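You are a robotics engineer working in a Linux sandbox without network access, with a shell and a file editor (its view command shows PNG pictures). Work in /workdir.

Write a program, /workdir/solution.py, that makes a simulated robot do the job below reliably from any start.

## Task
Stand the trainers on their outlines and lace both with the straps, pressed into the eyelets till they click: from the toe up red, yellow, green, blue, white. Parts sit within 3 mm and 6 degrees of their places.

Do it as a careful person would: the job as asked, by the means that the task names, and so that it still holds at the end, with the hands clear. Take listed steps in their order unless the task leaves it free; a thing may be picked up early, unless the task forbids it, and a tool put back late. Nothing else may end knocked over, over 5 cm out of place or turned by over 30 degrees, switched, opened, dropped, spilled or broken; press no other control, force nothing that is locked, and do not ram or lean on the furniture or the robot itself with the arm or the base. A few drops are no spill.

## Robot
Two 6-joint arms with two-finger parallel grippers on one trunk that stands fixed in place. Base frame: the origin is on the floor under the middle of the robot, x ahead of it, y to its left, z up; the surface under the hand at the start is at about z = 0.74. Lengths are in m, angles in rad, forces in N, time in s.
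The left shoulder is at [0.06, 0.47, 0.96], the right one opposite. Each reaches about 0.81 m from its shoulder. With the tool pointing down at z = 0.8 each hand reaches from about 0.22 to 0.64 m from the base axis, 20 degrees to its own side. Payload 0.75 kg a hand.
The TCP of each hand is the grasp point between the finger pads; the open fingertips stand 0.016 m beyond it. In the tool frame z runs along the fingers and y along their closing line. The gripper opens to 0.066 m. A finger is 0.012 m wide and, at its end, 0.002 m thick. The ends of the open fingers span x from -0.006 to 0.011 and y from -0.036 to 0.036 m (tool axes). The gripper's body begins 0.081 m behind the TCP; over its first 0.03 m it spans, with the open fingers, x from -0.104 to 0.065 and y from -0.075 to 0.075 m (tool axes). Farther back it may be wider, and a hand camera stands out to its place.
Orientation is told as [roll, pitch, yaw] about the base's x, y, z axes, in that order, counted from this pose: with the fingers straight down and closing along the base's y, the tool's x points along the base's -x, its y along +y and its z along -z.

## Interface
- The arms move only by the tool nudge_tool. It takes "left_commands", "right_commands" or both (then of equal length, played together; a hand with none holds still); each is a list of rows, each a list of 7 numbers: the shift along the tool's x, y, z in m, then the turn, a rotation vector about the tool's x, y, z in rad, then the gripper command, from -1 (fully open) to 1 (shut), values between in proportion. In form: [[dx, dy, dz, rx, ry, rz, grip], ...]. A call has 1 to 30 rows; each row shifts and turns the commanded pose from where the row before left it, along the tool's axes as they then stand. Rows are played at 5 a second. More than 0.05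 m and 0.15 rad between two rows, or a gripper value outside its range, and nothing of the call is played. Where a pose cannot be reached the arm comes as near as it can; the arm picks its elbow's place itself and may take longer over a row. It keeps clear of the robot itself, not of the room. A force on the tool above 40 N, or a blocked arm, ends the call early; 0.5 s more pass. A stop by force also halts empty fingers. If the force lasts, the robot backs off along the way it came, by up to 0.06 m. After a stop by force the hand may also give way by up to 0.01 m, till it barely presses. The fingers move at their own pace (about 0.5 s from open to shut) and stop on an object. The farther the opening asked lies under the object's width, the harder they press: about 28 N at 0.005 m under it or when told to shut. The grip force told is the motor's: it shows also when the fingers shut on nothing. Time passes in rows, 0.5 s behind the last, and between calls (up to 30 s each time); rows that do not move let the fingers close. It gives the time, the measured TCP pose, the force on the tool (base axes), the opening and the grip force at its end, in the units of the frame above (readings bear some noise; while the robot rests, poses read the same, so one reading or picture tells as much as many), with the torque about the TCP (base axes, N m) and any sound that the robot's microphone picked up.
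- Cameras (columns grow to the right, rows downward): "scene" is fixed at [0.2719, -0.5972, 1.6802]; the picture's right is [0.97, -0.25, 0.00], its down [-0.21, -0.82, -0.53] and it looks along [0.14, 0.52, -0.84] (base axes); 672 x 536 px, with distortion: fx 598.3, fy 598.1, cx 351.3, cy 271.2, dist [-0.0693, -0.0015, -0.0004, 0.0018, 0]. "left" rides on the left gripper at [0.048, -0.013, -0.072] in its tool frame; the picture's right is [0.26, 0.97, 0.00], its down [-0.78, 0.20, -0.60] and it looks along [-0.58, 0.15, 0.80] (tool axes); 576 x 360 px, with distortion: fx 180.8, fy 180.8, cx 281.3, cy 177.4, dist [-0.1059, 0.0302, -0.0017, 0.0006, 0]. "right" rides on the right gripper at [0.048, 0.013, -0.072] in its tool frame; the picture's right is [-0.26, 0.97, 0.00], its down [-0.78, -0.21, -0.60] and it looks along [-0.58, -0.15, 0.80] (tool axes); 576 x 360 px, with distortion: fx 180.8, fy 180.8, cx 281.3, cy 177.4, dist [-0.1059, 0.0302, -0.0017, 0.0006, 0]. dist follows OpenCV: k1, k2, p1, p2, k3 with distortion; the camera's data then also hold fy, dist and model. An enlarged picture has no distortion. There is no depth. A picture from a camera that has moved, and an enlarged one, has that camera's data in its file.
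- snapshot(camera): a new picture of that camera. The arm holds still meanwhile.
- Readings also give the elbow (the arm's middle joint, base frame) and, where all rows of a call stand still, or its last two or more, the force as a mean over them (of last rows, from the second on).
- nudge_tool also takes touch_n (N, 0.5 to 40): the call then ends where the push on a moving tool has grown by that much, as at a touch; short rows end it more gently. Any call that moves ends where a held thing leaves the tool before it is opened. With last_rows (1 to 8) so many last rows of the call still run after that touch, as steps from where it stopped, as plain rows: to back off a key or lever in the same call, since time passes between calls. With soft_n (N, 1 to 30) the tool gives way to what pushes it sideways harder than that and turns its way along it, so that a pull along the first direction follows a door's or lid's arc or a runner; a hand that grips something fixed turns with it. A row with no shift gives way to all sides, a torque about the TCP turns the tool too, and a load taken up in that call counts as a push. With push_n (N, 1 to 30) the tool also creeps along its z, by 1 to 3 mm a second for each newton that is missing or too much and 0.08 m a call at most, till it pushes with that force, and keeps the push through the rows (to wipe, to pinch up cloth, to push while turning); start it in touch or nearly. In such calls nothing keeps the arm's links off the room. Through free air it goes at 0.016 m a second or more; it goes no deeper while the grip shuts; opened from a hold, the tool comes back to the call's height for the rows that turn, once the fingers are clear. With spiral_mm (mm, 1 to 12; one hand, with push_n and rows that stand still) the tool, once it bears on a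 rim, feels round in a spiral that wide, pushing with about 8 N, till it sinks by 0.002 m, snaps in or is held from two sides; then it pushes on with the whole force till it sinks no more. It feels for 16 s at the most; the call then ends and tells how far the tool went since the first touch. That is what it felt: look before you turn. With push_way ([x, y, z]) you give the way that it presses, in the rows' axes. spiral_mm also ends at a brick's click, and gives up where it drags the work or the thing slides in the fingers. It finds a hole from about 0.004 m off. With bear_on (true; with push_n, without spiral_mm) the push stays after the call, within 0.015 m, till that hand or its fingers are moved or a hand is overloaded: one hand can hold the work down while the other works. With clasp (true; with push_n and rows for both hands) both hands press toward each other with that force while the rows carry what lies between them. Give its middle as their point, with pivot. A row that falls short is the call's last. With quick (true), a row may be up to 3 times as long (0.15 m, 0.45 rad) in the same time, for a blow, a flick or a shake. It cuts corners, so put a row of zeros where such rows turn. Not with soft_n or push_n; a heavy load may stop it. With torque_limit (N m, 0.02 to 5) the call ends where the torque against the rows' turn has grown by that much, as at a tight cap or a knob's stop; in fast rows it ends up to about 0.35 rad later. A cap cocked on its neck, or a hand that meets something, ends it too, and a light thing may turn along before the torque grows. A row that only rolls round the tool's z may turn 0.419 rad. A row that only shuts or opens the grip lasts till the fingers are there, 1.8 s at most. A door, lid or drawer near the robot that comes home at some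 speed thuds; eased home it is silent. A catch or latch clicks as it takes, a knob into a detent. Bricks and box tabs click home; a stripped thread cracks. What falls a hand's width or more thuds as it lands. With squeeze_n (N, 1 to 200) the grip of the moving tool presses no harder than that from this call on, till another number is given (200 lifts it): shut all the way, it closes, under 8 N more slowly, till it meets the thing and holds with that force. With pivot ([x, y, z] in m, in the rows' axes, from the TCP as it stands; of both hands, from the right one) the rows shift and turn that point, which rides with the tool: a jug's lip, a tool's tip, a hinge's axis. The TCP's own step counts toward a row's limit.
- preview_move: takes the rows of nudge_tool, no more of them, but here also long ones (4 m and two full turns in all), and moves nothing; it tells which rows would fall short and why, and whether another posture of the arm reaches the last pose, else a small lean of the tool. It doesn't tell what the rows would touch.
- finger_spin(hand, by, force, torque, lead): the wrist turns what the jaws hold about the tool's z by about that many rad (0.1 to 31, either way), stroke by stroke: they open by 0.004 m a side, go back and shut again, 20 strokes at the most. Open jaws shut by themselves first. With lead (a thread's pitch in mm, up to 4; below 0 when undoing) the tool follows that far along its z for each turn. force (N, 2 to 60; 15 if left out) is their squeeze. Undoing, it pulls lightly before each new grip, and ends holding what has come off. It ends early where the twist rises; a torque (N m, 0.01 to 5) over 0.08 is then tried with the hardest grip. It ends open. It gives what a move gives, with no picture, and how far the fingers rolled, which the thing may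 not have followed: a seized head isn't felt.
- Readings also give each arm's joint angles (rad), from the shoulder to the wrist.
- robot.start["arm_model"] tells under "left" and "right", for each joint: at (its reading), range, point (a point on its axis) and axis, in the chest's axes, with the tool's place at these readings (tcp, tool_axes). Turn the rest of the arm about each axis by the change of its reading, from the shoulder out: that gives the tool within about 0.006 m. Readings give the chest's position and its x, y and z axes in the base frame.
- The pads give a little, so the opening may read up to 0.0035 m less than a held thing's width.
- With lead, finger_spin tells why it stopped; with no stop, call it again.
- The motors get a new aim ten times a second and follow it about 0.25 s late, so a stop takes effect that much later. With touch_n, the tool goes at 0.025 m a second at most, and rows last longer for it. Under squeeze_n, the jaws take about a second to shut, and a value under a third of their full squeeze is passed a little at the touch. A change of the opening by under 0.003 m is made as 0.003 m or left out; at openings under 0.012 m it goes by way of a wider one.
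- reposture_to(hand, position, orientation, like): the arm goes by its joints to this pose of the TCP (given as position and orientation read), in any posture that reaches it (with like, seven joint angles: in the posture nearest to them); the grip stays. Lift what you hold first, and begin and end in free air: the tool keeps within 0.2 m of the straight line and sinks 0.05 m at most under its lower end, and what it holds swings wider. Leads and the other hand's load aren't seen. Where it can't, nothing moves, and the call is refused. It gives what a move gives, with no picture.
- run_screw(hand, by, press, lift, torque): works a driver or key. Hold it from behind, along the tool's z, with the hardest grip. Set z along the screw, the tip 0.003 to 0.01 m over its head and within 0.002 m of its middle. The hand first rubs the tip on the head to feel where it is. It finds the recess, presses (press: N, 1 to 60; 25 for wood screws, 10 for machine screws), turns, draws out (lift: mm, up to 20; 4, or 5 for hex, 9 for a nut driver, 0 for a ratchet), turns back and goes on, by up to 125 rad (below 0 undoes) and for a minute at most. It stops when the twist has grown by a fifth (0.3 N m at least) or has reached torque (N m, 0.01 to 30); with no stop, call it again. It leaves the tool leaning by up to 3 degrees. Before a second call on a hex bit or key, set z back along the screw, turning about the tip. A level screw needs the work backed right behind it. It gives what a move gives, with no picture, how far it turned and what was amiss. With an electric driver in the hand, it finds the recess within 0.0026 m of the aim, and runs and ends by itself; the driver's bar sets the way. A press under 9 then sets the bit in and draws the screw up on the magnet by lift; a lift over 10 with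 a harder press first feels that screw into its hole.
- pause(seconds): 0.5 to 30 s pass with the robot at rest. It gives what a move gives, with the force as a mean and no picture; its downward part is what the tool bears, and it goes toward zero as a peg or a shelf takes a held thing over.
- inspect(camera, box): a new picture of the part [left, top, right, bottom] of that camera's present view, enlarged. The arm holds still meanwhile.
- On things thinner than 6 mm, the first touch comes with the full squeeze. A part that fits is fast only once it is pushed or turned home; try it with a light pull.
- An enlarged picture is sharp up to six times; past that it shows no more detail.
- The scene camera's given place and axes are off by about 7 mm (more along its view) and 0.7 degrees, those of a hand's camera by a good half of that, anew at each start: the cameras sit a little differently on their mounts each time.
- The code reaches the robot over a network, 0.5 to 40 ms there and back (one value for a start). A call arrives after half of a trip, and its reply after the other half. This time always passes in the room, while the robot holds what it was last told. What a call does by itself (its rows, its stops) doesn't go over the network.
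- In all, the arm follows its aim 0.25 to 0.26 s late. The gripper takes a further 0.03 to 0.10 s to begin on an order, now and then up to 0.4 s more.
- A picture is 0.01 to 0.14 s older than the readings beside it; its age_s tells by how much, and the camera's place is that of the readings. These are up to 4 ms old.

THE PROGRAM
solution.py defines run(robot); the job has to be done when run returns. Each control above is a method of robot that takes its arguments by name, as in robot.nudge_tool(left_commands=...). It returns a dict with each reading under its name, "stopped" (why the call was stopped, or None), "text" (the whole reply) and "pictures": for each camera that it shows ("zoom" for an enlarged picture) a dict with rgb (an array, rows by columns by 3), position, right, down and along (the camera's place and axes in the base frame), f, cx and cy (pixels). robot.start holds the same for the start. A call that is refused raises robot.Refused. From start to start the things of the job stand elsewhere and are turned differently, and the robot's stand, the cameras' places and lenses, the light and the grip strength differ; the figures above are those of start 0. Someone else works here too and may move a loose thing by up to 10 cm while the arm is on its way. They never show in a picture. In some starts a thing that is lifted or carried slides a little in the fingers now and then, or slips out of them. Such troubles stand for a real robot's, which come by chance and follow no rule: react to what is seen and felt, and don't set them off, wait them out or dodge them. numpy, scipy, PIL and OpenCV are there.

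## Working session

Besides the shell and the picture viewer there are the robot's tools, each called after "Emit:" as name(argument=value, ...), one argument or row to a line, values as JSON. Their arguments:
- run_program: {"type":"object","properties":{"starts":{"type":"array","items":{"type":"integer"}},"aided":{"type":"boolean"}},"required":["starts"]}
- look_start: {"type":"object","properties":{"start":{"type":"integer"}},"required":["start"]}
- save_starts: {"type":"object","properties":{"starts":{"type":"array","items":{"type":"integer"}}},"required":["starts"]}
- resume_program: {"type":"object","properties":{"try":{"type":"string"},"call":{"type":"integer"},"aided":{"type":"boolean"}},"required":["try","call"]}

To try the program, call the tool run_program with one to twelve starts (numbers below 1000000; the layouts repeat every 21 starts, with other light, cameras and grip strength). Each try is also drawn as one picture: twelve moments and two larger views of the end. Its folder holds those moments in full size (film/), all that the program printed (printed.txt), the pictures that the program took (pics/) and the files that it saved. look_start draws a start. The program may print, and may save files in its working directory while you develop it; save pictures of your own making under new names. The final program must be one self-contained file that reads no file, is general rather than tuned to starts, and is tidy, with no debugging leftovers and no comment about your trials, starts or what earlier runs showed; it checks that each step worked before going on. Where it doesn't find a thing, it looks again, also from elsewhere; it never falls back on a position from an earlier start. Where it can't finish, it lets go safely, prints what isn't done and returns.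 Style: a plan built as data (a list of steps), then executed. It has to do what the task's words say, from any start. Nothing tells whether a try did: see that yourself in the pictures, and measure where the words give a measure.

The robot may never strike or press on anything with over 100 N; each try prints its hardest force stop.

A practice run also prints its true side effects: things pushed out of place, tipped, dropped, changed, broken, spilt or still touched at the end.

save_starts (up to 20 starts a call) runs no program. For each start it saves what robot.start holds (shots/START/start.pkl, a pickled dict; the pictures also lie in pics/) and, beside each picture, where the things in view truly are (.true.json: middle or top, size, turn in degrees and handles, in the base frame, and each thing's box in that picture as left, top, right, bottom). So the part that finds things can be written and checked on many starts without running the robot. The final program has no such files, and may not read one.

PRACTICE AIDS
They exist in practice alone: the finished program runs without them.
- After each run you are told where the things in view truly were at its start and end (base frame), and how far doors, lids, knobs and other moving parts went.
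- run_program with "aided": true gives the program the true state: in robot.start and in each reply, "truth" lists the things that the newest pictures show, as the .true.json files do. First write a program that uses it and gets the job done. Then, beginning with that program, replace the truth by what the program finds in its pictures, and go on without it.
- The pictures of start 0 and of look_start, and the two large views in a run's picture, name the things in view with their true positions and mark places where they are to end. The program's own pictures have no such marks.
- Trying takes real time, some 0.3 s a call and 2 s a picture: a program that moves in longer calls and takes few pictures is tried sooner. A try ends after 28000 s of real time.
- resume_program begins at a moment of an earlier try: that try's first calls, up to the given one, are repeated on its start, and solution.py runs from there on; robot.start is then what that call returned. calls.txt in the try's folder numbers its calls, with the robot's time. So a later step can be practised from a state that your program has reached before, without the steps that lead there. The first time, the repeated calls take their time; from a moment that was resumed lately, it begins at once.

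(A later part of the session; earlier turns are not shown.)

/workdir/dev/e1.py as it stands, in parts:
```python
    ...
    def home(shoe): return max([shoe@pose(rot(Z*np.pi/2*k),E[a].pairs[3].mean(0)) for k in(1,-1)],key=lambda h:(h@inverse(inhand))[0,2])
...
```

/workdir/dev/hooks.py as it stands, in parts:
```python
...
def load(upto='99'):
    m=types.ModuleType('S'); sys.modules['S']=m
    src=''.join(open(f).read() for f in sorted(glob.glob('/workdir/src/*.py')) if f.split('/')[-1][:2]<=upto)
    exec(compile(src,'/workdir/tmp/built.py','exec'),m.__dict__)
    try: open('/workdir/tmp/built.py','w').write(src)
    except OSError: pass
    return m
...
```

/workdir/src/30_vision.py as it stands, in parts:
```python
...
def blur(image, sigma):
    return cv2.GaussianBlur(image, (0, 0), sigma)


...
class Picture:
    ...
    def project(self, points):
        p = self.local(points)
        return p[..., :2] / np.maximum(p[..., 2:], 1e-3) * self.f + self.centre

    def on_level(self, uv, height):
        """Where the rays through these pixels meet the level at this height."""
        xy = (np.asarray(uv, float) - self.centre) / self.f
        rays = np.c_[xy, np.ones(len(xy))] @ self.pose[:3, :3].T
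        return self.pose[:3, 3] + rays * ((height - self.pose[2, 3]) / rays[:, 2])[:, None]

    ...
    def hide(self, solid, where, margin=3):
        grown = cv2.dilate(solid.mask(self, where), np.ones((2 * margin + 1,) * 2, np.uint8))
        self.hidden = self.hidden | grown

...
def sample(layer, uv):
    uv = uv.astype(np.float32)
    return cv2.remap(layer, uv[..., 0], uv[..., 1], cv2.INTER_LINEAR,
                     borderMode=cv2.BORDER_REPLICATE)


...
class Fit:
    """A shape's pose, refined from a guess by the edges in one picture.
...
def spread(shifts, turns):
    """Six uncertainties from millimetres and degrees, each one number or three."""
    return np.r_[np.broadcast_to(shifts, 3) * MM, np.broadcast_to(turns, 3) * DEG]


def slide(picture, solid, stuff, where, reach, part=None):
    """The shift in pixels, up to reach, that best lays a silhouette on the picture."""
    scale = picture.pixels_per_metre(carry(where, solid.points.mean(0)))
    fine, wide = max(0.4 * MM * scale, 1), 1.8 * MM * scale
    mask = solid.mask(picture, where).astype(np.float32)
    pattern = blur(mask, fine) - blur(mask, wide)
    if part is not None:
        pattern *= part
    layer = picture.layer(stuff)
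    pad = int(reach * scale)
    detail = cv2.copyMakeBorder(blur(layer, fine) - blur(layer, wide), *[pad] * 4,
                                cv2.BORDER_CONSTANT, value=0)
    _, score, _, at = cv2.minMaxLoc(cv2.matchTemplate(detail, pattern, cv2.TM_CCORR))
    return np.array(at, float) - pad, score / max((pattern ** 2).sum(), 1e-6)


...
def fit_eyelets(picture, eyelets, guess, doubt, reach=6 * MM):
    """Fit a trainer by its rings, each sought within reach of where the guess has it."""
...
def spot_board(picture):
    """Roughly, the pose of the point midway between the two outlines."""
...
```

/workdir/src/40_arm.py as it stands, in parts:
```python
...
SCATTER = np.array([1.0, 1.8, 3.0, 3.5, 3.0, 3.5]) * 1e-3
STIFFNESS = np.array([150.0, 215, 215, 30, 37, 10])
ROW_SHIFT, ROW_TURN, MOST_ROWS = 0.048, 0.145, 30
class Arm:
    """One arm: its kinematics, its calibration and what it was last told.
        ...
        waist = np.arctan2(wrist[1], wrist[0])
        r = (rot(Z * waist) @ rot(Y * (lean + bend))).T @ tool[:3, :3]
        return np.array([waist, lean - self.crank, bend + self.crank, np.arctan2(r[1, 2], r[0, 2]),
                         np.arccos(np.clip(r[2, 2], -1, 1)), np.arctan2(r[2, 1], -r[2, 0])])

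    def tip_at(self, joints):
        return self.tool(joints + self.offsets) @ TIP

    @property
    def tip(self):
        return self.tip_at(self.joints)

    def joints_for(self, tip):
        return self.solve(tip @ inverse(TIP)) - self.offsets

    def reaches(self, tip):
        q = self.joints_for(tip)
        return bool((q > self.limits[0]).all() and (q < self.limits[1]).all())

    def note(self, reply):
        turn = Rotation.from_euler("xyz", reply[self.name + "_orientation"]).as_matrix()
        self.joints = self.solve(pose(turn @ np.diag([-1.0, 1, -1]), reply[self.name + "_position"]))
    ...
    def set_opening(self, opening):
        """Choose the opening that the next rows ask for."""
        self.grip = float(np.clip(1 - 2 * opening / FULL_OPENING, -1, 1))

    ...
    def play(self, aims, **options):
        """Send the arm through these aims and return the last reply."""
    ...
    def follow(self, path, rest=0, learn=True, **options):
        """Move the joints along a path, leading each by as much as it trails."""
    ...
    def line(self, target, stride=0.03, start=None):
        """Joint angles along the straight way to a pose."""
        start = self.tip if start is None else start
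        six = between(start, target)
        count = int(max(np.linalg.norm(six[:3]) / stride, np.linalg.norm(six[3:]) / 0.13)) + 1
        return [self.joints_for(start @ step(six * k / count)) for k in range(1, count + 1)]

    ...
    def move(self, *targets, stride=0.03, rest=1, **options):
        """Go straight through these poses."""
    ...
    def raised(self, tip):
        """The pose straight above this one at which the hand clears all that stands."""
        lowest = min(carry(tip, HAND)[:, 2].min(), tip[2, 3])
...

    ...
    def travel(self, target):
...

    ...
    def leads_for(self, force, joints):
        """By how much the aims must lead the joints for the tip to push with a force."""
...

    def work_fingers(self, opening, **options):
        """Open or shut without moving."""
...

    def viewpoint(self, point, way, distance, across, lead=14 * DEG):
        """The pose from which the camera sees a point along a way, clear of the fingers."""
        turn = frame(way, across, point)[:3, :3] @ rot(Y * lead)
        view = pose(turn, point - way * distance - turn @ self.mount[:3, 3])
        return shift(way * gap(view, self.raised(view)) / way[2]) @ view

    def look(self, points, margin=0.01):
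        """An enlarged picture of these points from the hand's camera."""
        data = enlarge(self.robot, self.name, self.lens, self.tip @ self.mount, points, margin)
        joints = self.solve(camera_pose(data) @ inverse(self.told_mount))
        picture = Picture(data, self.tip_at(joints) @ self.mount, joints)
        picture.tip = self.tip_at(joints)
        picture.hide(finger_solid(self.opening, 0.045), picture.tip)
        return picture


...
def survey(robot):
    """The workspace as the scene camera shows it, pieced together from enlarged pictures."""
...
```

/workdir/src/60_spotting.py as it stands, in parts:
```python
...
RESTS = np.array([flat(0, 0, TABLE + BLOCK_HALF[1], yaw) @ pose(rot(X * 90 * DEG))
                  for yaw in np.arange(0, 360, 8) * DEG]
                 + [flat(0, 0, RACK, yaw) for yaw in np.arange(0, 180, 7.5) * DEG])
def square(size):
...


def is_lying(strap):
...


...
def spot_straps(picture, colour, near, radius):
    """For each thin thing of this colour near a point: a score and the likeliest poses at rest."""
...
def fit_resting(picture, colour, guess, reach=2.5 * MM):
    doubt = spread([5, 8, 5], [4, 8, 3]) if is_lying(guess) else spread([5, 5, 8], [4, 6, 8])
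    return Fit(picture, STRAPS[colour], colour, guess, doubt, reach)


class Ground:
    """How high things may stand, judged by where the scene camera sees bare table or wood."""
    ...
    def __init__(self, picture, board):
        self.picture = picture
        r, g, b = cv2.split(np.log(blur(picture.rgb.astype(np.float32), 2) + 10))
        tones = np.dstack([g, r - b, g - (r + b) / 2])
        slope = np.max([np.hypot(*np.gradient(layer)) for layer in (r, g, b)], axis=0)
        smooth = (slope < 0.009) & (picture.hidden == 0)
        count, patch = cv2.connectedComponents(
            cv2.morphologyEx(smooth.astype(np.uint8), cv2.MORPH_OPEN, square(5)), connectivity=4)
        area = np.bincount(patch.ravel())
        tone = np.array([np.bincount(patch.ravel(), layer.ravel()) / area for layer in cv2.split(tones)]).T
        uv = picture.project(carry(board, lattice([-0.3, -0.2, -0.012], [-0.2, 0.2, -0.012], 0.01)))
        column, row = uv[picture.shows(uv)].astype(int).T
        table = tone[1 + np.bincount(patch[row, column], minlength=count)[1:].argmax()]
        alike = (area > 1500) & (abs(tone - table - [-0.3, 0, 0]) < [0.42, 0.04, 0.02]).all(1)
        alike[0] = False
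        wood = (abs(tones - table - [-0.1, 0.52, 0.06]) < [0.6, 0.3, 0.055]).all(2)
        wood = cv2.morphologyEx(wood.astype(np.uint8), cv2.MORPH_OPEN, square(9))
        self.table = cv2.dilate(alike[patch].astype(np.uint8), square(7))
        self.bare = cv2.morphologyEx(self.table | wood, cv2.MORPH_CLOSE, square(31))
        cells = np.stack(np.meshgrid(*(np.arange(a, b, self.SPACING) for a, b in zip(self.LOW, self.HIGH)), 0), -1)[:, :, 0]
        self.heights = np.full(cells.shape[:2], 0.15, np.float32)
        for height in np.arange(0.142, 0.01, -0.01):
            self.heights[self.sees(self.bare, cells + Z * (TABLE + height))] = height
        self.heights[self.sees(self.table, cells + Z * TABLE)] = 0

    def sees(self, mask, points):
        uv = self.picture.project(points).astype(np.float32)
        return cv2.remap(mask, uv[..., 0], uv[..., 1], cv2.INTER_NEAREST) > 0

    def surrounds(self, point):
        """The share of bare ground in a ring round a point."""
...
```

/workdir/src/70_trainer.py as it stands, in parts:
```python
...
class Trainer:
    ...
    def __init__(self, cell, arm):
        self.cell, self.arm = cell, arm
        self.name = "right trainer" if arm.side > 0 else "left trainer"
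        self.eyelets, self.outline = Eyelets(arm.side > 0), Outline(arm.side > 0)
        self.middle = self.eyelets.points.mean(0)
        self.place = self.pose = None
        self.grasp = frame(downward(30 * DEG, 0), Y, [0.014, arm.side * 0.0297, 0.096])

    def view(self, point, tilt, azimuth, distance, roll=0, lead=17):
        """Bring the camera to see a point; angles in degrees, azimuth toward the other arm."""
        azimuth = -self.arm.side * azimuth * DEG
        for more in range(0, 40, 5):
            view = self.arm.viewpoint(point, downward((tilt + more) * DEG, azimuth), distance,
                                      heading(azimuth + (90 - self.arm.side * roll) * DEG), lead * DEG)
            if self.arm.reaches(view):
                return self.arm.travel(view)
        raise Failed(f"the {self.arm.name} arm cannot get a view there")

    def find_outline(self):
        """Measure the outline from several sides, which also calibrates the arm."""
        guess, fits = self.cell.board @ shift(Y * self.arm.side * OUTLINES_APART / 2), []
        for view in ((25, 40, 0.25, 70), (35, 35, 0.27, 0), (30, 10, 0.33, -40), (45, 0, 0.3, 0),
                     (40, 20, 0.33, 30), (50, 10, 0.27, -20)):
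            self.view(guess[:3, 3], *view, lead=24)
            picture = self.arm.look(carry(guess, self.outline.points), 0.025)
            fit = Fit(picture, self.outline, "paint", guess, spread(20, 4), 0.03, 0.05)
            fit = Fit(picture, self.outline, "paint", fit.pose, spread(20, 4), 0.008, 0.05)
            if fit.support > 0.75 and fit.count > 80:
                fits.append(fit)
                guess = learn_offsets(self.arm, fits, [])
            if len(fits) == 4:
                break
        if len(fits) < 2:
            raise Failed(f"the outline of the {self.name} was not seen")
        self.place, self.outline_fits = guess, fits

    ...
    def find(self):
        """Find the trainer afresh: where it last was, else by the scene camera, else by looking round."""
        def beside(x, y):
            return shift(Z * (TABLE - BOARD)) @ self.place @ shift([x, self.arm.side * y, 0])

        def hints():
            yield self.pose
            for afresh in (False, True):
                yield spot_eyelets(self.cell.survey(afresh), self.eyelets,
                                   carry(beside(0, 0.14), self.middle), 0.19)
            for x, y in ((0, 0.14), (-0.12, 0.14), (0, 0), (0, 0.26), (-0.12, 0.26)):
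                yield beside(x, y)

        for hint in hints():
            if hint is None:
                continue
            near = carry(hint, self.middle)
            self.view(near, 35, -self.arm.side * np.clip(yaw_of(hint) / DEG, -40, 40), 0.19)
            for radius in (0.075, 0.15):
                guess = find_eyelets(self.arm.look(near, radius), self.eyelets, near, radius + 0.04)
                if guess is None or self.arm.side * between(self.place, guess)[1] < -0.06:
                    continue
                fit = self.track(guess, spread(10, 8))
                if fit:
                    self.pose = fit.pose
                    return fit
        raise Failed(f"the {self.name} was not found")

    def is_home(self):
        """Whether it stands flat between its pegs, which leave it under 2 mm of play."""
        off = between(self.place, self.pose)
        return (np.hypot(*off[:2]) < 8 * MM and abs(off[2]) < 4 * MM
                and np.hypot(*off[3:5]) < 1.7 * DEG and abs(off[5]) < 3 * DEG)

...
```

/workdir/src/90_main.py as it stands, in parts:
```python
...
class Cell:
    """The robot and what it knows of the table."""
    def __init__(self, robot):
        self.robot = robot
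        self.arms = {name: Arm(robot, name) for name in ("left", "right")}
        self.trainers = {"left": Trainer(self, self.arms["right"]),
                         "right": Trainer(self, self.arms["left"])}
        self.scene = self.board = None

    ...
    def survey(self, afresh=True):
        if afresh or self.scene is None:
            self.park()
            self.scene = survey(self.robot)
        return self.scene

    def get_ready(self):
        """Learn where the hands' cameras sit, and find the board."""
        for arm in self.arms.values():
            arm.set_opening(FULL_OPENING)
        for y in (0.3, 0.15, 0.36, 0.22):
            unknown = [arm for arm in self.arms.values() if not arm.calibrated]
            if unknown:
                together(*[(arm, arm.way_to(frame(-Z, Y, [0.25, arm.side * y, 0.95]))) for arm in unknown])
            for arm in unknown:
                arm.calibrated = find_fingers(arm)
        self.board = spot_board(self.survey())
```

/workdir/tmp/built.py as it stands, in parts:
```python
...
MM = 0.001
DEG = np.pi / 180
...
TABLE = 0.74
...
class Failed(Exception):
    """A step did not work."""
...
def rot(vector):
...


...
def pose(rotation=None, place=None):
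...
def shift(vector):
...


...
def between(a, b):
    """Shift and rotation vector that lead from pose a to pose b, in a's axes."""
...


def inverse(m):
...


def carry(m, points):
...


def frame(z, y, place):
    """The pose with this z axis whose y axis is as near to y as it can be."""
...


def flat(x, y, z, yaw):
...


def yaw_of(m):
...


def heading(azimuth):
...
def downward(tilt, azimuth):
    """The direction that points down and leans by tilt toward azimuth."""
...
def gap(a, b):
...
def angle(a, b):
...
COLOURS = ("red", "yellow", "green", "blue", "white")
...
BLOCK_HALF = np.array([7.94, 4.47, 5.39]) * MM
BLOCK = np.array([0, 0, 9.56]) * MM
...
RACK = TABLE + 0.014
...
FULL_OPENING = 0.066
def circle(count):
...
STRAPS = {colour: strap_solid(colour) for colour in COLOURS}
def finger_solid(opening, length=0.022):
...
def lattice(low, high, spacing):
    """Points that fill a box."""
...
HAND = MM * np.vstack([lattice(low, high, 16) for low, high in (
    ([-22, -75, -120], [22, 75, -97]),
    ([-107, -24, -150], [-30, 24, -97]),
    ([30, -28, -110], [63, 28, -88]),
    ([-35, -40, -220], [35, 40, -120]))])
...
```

```bash
cd /workdir
python - <<'E'
p='src/40_arm.py'; s=open(p).read()
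s=s.replace("[150.0, 215, 215, 30, 37, 10]","[150.0, 205, 205, 45, 50, 10]")
a=s.index("    def viewpoint("); b=s.index("    def look(")
s=s[:a]+'''    def view(self, point, tilt, azimuth, distance, roll=0.0, lead=17 * DEG):
        """Bring the camera to see a point along a slanted way, by lead clear of the tool's axis."""
        for more in np.arange(0, 50, 5) * DEG:
            way = downward(tilt + more, azimuth)
            turn = frame(way, heading(azimuth + 90 * DEG + roll), point)[:3, :3] @ rot(Y * lead)
            view = pose(turn, point - way * distance - turn @ self.mount[:3, 3])
            view = shift(way * gap(view, self.raised(view)) / way[2]) @ view
            if self.reaches(view):
                self.travel(view)
                return True
        return False

'''+s[b:]
open(p,'w').write(s)
p='src/70_trainer.py'; s=open(p).read()
a=s.index("    def view("); b=s.index("    def find_outline")
s=s[:a]+s[b:]
s=s.replace('''        for view in ((25, 40, 0.25, 70), (35, 35, 0.27, 0), (30, 10, 0.33, -40), (45, 0, 0.3, 0),
                     (40, 20, 0.33, 30), (50, 10, 0.27, -20)):
            self.view(guess[:3, 3], *view, lead=24)
''','''        in_scene, inward = guess, -self.arm.side * DEG
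        for reach in (0.012, 0.004):
            in_scene = Fit(self.cell.scene, self.outline, "paint", in_scene,
                           spread([8, 8, 0.1], [0.1, 0.1, 3]), reach, 0.05).pose
        for tilt, azimuth, distance, roll in ((25, 40, 0.25, 70), (35, 35, 0.27, 0), (30, 10, 0.33, -40),
                                              (45, 0, 0.3, 0), (40, 20, 0.33, 30), (50, 10, 0.27, -20)):
            if not self.arm.view(guess[:3, 3], tilt * DEG, azimuth * inward, distance, roll * inward, 24 * DEG):
                continue
''')
s=s.replace("self.place, self.outline_fits = guess, fits","self.place, self.place_in_scene, self.outline_fits = guess, in_scene, fits")
s=s.replace("            self.view(near, 35, -self.arm.side * np.clip(yaw_of(hint) / DEG, -40, 40), 0.19)\n","            if not self.arm.view(near, 35 * DEG, np.clip(yaw_of(hint), -40 * DEG, 40 * DEG), 0.19):\n                continue\n")
s=s.replace("self.place = self.pose = None","self.pose = self.place = self.place_in_scene = self.outline_fits = None")
s=s.replace('''    def is_home(self):''','''    @property
    def to_scene(self):
        """What turns a pose as this arm knows it into one as the scene camera sees it."""
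        return self.place_in_scene @ inverse(self.place)

    def is_home(self):''')
open(p,'w').write(s)
p='src/30_vision.py'; s=open(p).read()
s=s.replace('''    detail = cv2.copyMakeBorder(blur(layer, fine) - blur(layer, wide), *[pad] * 4,
                                cv2.BORDER_CONSTANT, value=0)''','''    seen = (picture.hidden == 0).astype(np.float32)
    detail = seen * (blur(layer, fine) - blur(layer * seen, wide) / (blur(seen, wide) + 1e-3))
    detail = cv2.copyMakeBorder(detail, *[pad] * 4, cv2.BORDER_CONSTANT, value=0)''')
open(p,'w').write(s)
p='src/60_spotting.py'; s=open(p).read()
a=s.index("        cells = np.stack("); b=s.index("    def sees(")
s=s[:a]+'''        x, y = np.meshgrid(*(np.arange(a, b, self.SPACING) for a, b in zip(self.LOW, self.HIGH)))
        cells = np.dstack([x, y, np.full_like(x, TABLE)])
        heights = np.full(x.shape, 0.15, np.float32)
        for height in np.arange(0.142, 0.01, -0.01):
            heights[self.sees(self.bare, cells + Z * height)] = height
        heights = cv2.morphologyEx(heights, cv2.MORPH_OPEN, square(3))
        heights[self.sees(wood, cells + Z * (RACK - TABLE))] = RACK - TABLE + 0.016
        heights[self.sees(self.table, cells)] = 0
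        self.heights = blur(cv2.dilate(heights, square(3)), 0.8)

    def height(self, points):
        return sample(self.heights, ((points[:, :2] - self.LOW) / self.SPACING)[None])[0]

'''+s[b:]
s=s.replace("doubt = spread([5, 8, 5], [4, 8, 3]) if is_lying(guess) else spread([5, 5, 8], [4, 6, 8])","doubt = spread([5, 6, 5], [1.5, 8, 1.5]) if is_lying(guess) else spread([5, 5, 6], [2, 4, 8])")
open(p,'w').write(s)
E
cat > src/75_grasps.py <<'E'
# ------------------------------------------------------------------ grasps

class Grasp:
    """Where the tip goes in a strap's axes, and where it sits once the fingers have shut.

    A grasp that laces can carry the strap straight into the eyelets; with any
    other the strap is first laid where such a grasp is possible.
    """

    def __init__(self, held, width, laces=False, cost=0.0, askew=(0, 0)):
        self.held, self.width, self.laces, self.cost = held, width, laces, cost
        yaw, roll = askew
        self.tip = shift(BLOCK) @ pose(rot(Y * yaw)) @ shift(-BLOCK) @ held @ pose(rot(X * roll))


def by_the_ends(slant, flip):
    """Pinch the block's ends just above the band, slanted from over the strap toward its side."""
    low = 4.95 * abs(np.cos(slant)) - 4.07
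    tip = frame([0, -np.sin(slant), -np.cos(slant)], flip * X, [0, low * MM, 0])
    back, across = lattice([0, 0], [0.012, 1], 0.01 * np.array(1)).T if False else np.mgrid[0:12:25j, 0:1:41j].reshape(2, -1)
    pad = np.c_[(9.9 + 0.538 * back) * across - 4.95 - 0.339 * back, 0 * back, -back]
    _, y, z = carry(tip, pad * MM).T / MM
    band = 6.6 + 1.7 * np.sqrt(np.maximum(1 - (y / 3.23) ** 2, 0))
    return shift(Z * MM * ((band - z)[abs(y) < 3.23].max() + 0.2)) @ tip


def across_the_block(down, closing, lean):
    """Pinch two long faces of the block, leaning along the strap."""
    depth = 4.07 - 4.95 * abs(np.sin(lean)) if down[1] else 1.5
    return frame(down * np.cos(lean) + X * np.sin(lean), closing,
                 BLOCK + MM * (down * depth + X * 2.5 * np.sin(lean)))


def all_grasps():
    length, width, height = 2 * BLOCK_HALF
    grasps = [Grasp(by_the_ends(slant * DEG, flip), length, True, cost) for slant, flip, cost in (
        (60, 1, 0), (54, 1, 0.01), (66, 1, 0.02), (46, 1, 0.03), (54, -1, 0.04), (46, -1, 0.05))]
    for flip in (1, -1):
        plain = [(by_the_ends(slant * DEG, flip), length, 0.0008 * abs(slant - 75))
                 for slant in (0, 25, 44, 54, 66, 78, 90, 102, 114, 124, 134)]
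        for lean in (0, -15, 15, -28, 28, -38, 38, -46, 46):
            plain += [(across_the_block(-Y, flip * Z, lean * DEG), height, 0.0008 * abs(lean)),
                      (across_the_block(-Z, flip * Y, lean * DEG), width, 0.0008 * abs(lean))]
        grasps += [Grasp(held, size, False, 0.3 + cost + (abs(yaw) + 1.5 * abs(roll)) / 100,
                         (yaw * DEG, roll * DEG))
                   for held, size, cost in plain for yaw in (0, -15, 15) for roll in (0, -10, 10)]
    return grasps


GRASPS = all_grasps()
HALF_TURN = pose(rot(Z * np.pi))
REACHING = np.vstack([HAND] + [finger_solid(0.026, back).points[[4, 5, 6, 7, 12, 13, 14, 15]]
                               for back in (0.035, 0.05, 0.065, 0.08)])
E
sed -i 's/back, across = lattice.*/back, across = np.mgrid[0:12:25j, 0:1:41j].reshape(2, -1)/' src/75_grasps.py
cat > src/80_strap.py <<'E'
# ------------------------------------------------------------------ straps

class Strap:
    """One strap on its way from the table into its trainer's eyelets."""

    def __init__(self, trainer, colour):
        self.trainer, self.colour, self.arm, self.cell = trainer, colour, trainer.arm, trainer.cell
        self.name = f"{colour} strap of the {trainer.name}"
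        self.solid, self.row = STRAPS[colour], COLOURS.index(colour)
        self.pose = self.held = None

    @property
    def seat(self):
        """The strap's pose once it has clicked in."""
        return self.trainer.pose @ flat(*self.trainer.eyelets.pairs[self.row].mean(0) + Z * 0.7 * MM, 90 * DEG)

    # Finding it

    def is_fair_game(self, strap):
        """Whether a place is on this arm's side and off the board."""
        x, y, _ = between(self.trainer.place, strap)[:3] * [1, self.arm.side, 1]
        return y > -0.18 and x < 0.24 and not (abs(x) < 0.17 and y < 0.06)

    def scene_hints(self, afresh):
        """Where the scene camera suggests such a strap, the likeliest first."""
        scene, hints = self.cell.survey(afresh), []
        near = carry(self.trainer.place_in_scene, [-0.05, self.arm.side * 0.17, 0])
        for score, guesses in spot_straps(scene, self.colour, near, 0.45):
            strap = inverse(self.trainer.to_scene) @ guesses[0]
            if self.is_fair_game(strap) and len(hints) < 10:
                score += max(fit_resting(scene, self.colour, guess).support for guess in guesses[:3])
                score += 0.2 * self.cell.ground.surrounds(guesses[0][:3, 3])
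                outward = self.arm.side * between(self.trainer.place, strap)[1]
                hints.append((score + 3 * min(outward, 0.04), strap[:3, 3]))
        return [place for _, place in sorted(hints, key=lambda hint: -hint[0])]

    def seek_near(self, place, radii):
        """Look down on a place; True if the strap is there."""
        away = place - self.arm.shoulder
        if not self.arm.view(place, 10 * DEG, np.arctan2(away[1], away[0]), 0.2, lead=10 * DEG):
            return False
        for radius in radii:
            picture = self.arm.look(place, radius)
            for _, guesses in spot_straps(picture, self.colour, place, radius + 0.04)[:4]:
                if not self.is_fair_game(guesses[0]):
                    continue
                fit = max((fit_resting(picture, self.colour, guess) for guess in guesses),
                          key=lambda fit: fit.support)
                if fit.support > 0.4 and radius > 0.06:
                    picture = self.arm.look(carry(fit.pose, self.solid.points))
                    fit = fit_resting(picture, self.colour, fit.pose)
                if fit.support > 0.6 and fit.count > 60:
                    self.pose = fit.pose
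                    return True
        return False

    def find(self):
        """Find the strap: where it last was, else by the scene camera, else by looking round."""
        if self.pose is not None and self.seek_near(np.r_[self.pose[:2, 3], TABLE], (0.05, 0.14)):
            return
        for afresh in (False, True) if self.pose is None else (True,):
            for place in self.scene_hints(afresh)[:3 if afresh else 1]:
                if self.seek_near(place, (0.05, 0.14)):
                    return
        for x, y in ((0.12, 0.18), (0.08, 0.35), (-0.07, 0.33), (-0.07, 0.17), (-0.24, 0.33),
                     (-0.24, 0.15), (-0.25, -0.03)):
            if self.seek_near(carry(self.trainer.place, [x, self.arm.side * y, 0]), (0.13,)):
                return
        raise Failed(f"the {self.name} was not found")

    def track(self):
        """Measure the resting strap again from close by; False if it is no longer there."""
        picture = self.arm.look(carry(self.pose, self.solid.points), 0.012)
        block = carry(self.pose, BLOCK)
        moved = picture.project(block) + slide(picture, self.solid, self.colour, self.pose, 0.009)[0]
        guess = shift(picture.on_level([moved], block[2])[0] - block) @ self.pose
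        fit = fit_resting(picture, self.colour, guess)
        if fit.support < 0.5:
            return False
        self.pose = fit.pose
        return True

    # Taking it

    def trouble(self, tip):
        """How badly the hand would sit at a pose, by how deep it dips into what may stand there."""
        if tip[2, 2] > -np.cos(57 * DEG) or not (self.arm.reaches(tip) and
                                                 self.arm.reaches(tip @ shift(-Z * 0.045))):
            return np.inf
        points = carry(self.trainer.to_scene @ tip, REACHING)
        room = points[:, 2] - TABLE - self.cell.ground.height(points)
        return 10 * np.maximum(0.008 - room, 0).sum()

    def lacing_grasps(self):
        return [grasp for grasp in GRASPS if grasp.laces and self.arm.reaches(self.seat @ grasp.held)
                and self.arm.reaches(shift(Z * 0.03) @ self.seat @ grasp.held)]

    def choose_grasp(self, tried):
        """The best grasp; the strap's pose is turned end for end if that suits it."""
        options = [(grasp.cost + 0.15 * tried.count(grasp) + self.trouble(strap @ grasp.tip), strap, grasp)
                   for strap in (self.pose, self.pose @ HALF_TURN)
                   for grasp in self.lacing_grasps() + [grasp for grasp in GRASPS if not grasp.laces]]
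        cost, self.pose, grasp = min(options, key=lambda option: option[0])
        if cost == np.inf:
            raise Failed(f"the {self.name} is out of reach")
        return grasp

    def check_hold(self, doubt=spread([0.5, 1, 1], [4, 1.5, 1.5]), also=()):
        """See how the strap sits in the fingers; the picture, or None if it has gone."""
        arm = self.arm
        if arm.opening < 0.005:
            return None
        picture = arm.look(np.vstack([carry(arm.tip @ inverse(self.held), self.solid.points), *also]), 0.008)
        fit = Fit(picture, self.solid, self.colour, picture.tip @ inverse(self.held), doubt, 2 * MM)
        if fit.support < 0.6:
            again = Fit(picture, self.solid, self.colour, picture.tip @ inverse(self.held), 4 * doubt, 7 * MM)
            fit = max(fit, again, key=lambda fit: fit.support)
        if fit.support > 0.4:
            self.held = inverse(fit.pose) @ picture.tip
        self.pose = arm.tip @ inverse(self.held)
        picture.hide(self.solid, picture.tip @ inverse(self.held))
        return picture

    def take(self, grasp):
        """Close in on the strap, pinch it and lift it; False if that did not work."""
        arm = self.arm
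        arm.set_opening(grasp.width + 0.01)
        for back, go in ((0.045, arm.travel), (0.024, arm.move), (0.013, arm.move), (0.009, arm.move)):
            target = self.pose @ grasp.tip @ shift(-Z * back)
            if not arm.reaches(target):
                return False
            go(target)
            if not self.track():
                return False
            if back < 0.02 and np.hypot(*between(self.pose @ grasp.tip, arm.tip)[:2]) < 1.6 * MM:
                break
        target = shift(-Z * MM) @ self.pose @ grasp.tip @ shift(Z * 0.5 * MM)
        arm.follow(arm.line(target, 0.004), rest=1, learn=False)
        arm.work_fingers(0)
        if not -3 * MM < arm.opening - grasp.width < 1.5 * MM:
            return False
        self.held = grasp.held
        arm.follow(arm.line(shift(Z * 0.03) @ arm.tip, 0.008), rest=1, learn=False)
        return self.check_hold(spread([1, 2, 2], [8, 3, 3])) is not None

    def let_go(self):
        arm = self.arm
        arm.follow([arm.joints], learn=False)
        arm.work_fingers(min(max(arm.opening, 0.012) + 0.009, FULL_OPENING))
        arm.follow(arm.line(arm.tip @ shift(-Z * 0.025), 0.008), rest=1, learn=False)

    def put_aside(self):
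        """Lay the held strap on bare table, turned so that it can be taken for lacing."""
        rest = RESTS[0] if is_lying(self.pose) else flat(0, 0, TABLE, 0)
        grasps, options = self.lacing_grasps(), []
        for x, y in lattice([-0.28, 0.03], [-0.02, 0.24], 0.036):
            place = carry(self.trainer.place, [x, self.arm.side * y, 0]) * [1, 1, 0]
            around = carry(self.trainer.to_scene, place + np.vstack([circle(12) * r for r in (0.015, 0.03, 0.045)]))
            clutter = 30 * self.cell.ground.height(around).mean()
            for yaw in np.arange(0, 360, 20) * DEG:
                strap = flat(*place, yaw) @ rest
                cost = clutter + self.trouble(strap @ self.held) if clutter < 0.5 else np.inf
                if cost < np.inf:
                    cost += min(grasp.cost + self.trouble(end @ grasp.tip)
                                for grasp in grasps for end in (strap, strap @ HALF_TURN))
                options.append((cost + 0.1 * np.hypot(x + 0.1, y - 0.13), strap))
        cost, strap = min(options, key=lambda option: option[0])
        if cost == np.inf:
            raise Failed(f"there is no room to lay the {self.name} down")
        self.arm.travel(shift(Z * 0.02) @ strap @ self.held)
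        if self.check_hold() is None:
            return False
        self.arm.follow(self.arm.line(shift(-Z * MM) @ strap @ self.held, 0.005), rest=1, learn=False)
        self.pose = shift(Z * (strap[2, 3] - (self.arm.tip @ inverse(self.held))[2, 3])) @ self.arm.tip @ inverse(self.held)
        self.let_go()
        return True

    # Lacing it

    def measure(self):
        """See the held strap and the eyelets together; its shift and turn from its seat, or None."""
        trainer, arm = self.trainer, self.arm
        picture = self.check_hold(also=carry(trainer.pose, trainer.eyelets.pairs[self.row:self.row + 3]))
        if picture is None:
            return None
        fit = fit_eyelets(picture, trainer.eyelets, trainer.pose, spread(4, 0.7))
        if fit.support > 0.6 and fit.count > 25:
            trainer.pose = fit.pose
        return between(self.seat, picture.tip @ inverse(self.held))

    def lead_to(self, before, above, go=None, **options):
        """Move the held strap to a place before and above its seat, in millimetres, and measure."""
        (go or self.arm.move)(self.seat @ shift(MM * np.array([0, before, above])) @ self.held, **options)
        return self.measure()

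    def thread(self):
        """Lower the pins into the eyelets; False if the strap was lost or would not go in."""
        if self.lead_to(12, 28, self.arm.travel) is None:
            return False
        for _ in range(5):
            for before, above in ((4, 19), (0, 14), (0, 13), (0, 12.5), (0, 12)):
                off = self.lead_to(before, above, stride=0.004)
                if off is None:
                    return False
                if np.hypot(*off[:2]) < 1.1 * MM and abs(off[5]) < 1.5 * DEG:
                    break
            off = self.lead_to(0, -0.5, stride=0.003, learn=False)
            if off is None:
                return False
            if np.hypot(*off[:2]) < 2.6 * MM and off[2] < 4 * MM and abs(off[3]) < 8 * DEG:
                return True
            self.arm.move(shift(Z * 0.016) @ self.arm.tip, stride=0.005, learn=False)
        return False

    def press(self):
        """Push the threaded strap straight down, harder and harder, till it clicks."""
        arm = self.arm
        aim, leads = arm.aim, arm.leads_for(-Z, arm.joints)
        for force in (4, 8, 12, 16, 20, 24):
            if arm.clicks or arm.play([aim + force * leads] * 2)["stopped"]:
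                break
        return arm.clicks > 0

    def is_seated(self):
        """Look whether the strap sits in its eyelets."""
        picture = self.arm.look(carry(self.seat, self.solid.points), 0.015)
        fit = Fit(picture, self.solid, self.colour, self.seat, spread(4, 6), 3 * MM)
        off = between(self.seat, fit.pose)
        return fit.support > 0.5 and np.linalg.norm(off[:3]) < 3.5 * MM and np.linalg.norm(off[3:]) < 7 * DEG

    def lace(self):
        """Take the strap, set it into its eyelets and press it home."""
        tried, known = [], False
        for _ in range(8):
            if not known:
                self.find()
            grasp = self.choose_grasp(tried)
            tried.append(grasp)
            known = False
            if not self.take(grasp):
                self.let_go()
            elif not grasp.laces:
                known = self.put_aside()
            else:
                self.arm.clicks = 0
                clicked = self.thread() and self.press()
                self.let_go()
                if clicked and self.is_seated():
                    self.trainer.eyelets.laced = self.row + 1
                    return
                raise Failed(f"the {self.name} did not click in")
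        raise Failed(f"the {self.name} could not be taken")


E
python - <<'E'
p='/workdir/src/90_main.py'; s=open(p).read()
s=s.replace("self.scene = self.board = None","self.scene = self.board = self.ground = None")
s=s.replace("""            self.scene = survey(self.robot)
        return self.scene""","""            self.scene = survey(self.robot)
            if self.board is None:
                self.board = spot_board(self.scene)
            self.ground = Ground(self.scene, self.board)
        return self.scene""")
s=s.replace("        self.board = spot_board(self.survey())\n","        self.survey()\n")
open(p,'w').write(s)
E
cat > tmp/plan.py <<'E'
import sys; sys.path.insert(0,'/workdir/dev')
from hooks import *; import json, collections
S=load()
for g in S.GRASPS[:6]: print((g.held[:3,3]*1e3).round(1),end=' ')
print(len(S.GRASPS),(S.by_the_ends(2.2,1)[:3,3]*1e3).round(1))
def name(g): 
    h=g.held; k='E' if abs(h[0,1])>.9 else 'H' if abs(h[2,1])>.9 else 'W'
    a=np.degrees(np.arctan2(-h[1,2],-h[2,2]) if k=='E' else np.arcsin(h[0,2]))
    return f"{'*' if g.laces else ''}{k}{a:.0f}{'+' if h[:3,1].sum()>0 else '-'}{'~' if S.angle(g.tip,g.held)>.01 else ''}"
class Gr:
    def height(s,p): return np.where(p[:,0]<.17,.12,0)
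cnt=collections.Counter(); t0=time.time()
for s in range(20):
    class B: start=pickle.load(open(f'shots/{s}/start.pkl','rb'))
    c=S.Cell(B); c.ground=Gr(); T=json.load(open(f'/workdir/shots/{s}/pics/000_scene.true.json'))['things']; yb=-.03+.05*(s==7)
    for t in T:
        if 'strap' not in t['name']: continue
        tr=c.trainers['right' if t['centre'][1]>yb+.03 else 'left']; tr.pose=tr.place=tr.place_in_scene=S.flat(.56,yb+tr.arm.side*.068,.7525,0)
        st=S.Strap(tr,t['name'].split()[0])
        for flip in (0,1):
            st.pose=S.flat(*t['centre'],np.radians(t['yaw']+180*flip))@(S.pose(S.rot(S.X*np.pi/2)) if t['tilt']>45 else S.shift([0,0,-.0032]))
            try: g=st.choose_grasp([]); cnt[name(g)]+=1
            except S.Failed: print('unreachable',s,t['name'],t['centre'],t['yaw'],flip)
print(cnt.most_common(),time.time()-t0)
for tr in c.trainers.values():
    for col in S.COLOURS: print([name(g) for g in S.Strap(tr,col).lacing_grasps()])
E
python tmp/plan.py
```

```text
[ 0.  -1.6 12.7] [ 0.  -1.2 12.2] [ 0.  -2.1 13. ] [ 0.  -0.6 11.2] [ 0.  -1.2 12.2] [ 0.  -0.6 11.2] 528 [ 0.  -1.2 19.1]
unreachable 3 blue lace strap [0.754, -0.291, 0.744] -87.0 1
unreachable 19 red lace strap [0.757, -0.349, 0.744] -101.0 1
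[('*E60+', 165), ('*E54+', 78), ('H0+', 46), ('*E46+', 20), ('*E66+', 12), ('*E54-', 8), ('H28+', 7), ('H-28+', 6), ('*E46-', 4), ('H-38+', 4), ('H38+', 4), ('E114+', 3), ('H0-', 3), ('E124+', 2), ('E134+', 2), ('H15+', 2), ('H-46+~', 2), ('E102+', 2), ('H15-', 1), ('H-15+', 1), ('H28+~', 1), ('H-46+', 1), ('H38+~', 1), ('E124+~', 1), ('H-38+~', 1), ('H28-', 1), ('H46-~', 1), ('H38-', 1), ('E54+~', 1), ('H-15-', 1)] 60.38658905029297
['*E60+', '*E54+', '*E66+', '*E46+', '*E54-', '*E46-']
['*E60+', '*E54+', '*E66+', '*E46+', '*E54-', '*E46-']
['*E60+', '*E54+', '*E66+', '*E46+', '*E54-', '*E46-']
['*E60+', '*E54+', '*E66+', '*E46+', '*E54-', '*E46-']
['*E60+', '*E54+', '*E66+', '*E46+', '*E54-', '*E46-']
['*E60+', '*E54+', '*E66+', '*E46+', '*E54-', '*E46-']
['*E60+', '*E54+', '*E66+', '*E46+', '*E54-', '*E46-']
['*E60+', '*E54+', '*E66+', '*E46+', '*E54-', '*E46-']
['*E60+', '*E54+', '*E66+', '*E46+', '*E54-', '*E46-']
['*E60+', '*E54+', '*E66+', '*E46+', '*E54-', '*E46-']
```

```bash
cd /workdir; ls; wc -l src/*.py dev/*.py
```

```text
dev
pics
runs
shots
solution.py
src
start0
tmp
   103 src/10_geometry.py
   170 src/20_shapes.py
   262 src/30_vision.py
   294 src/40_arm.py
    46 src/50_calibration.py
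   110 src/60_spotting.py
   161 src/70_trainer.py
    53 src/75_grasps.py
   254 src/80_strap.py
    40 src/90_main.py
    68 dev/ba_eye.py
    31 dev/calib.py
    64 dev/e1.py
    47 dev/e2.py
    13 dev/e3.py
    10 dev/e4.py
    24 dev/e5.py
    60 dev/hooks.py
   123 dev/lib.py
    95 dev/strap.py
    38 dev/tracer.py
  2066 total
```

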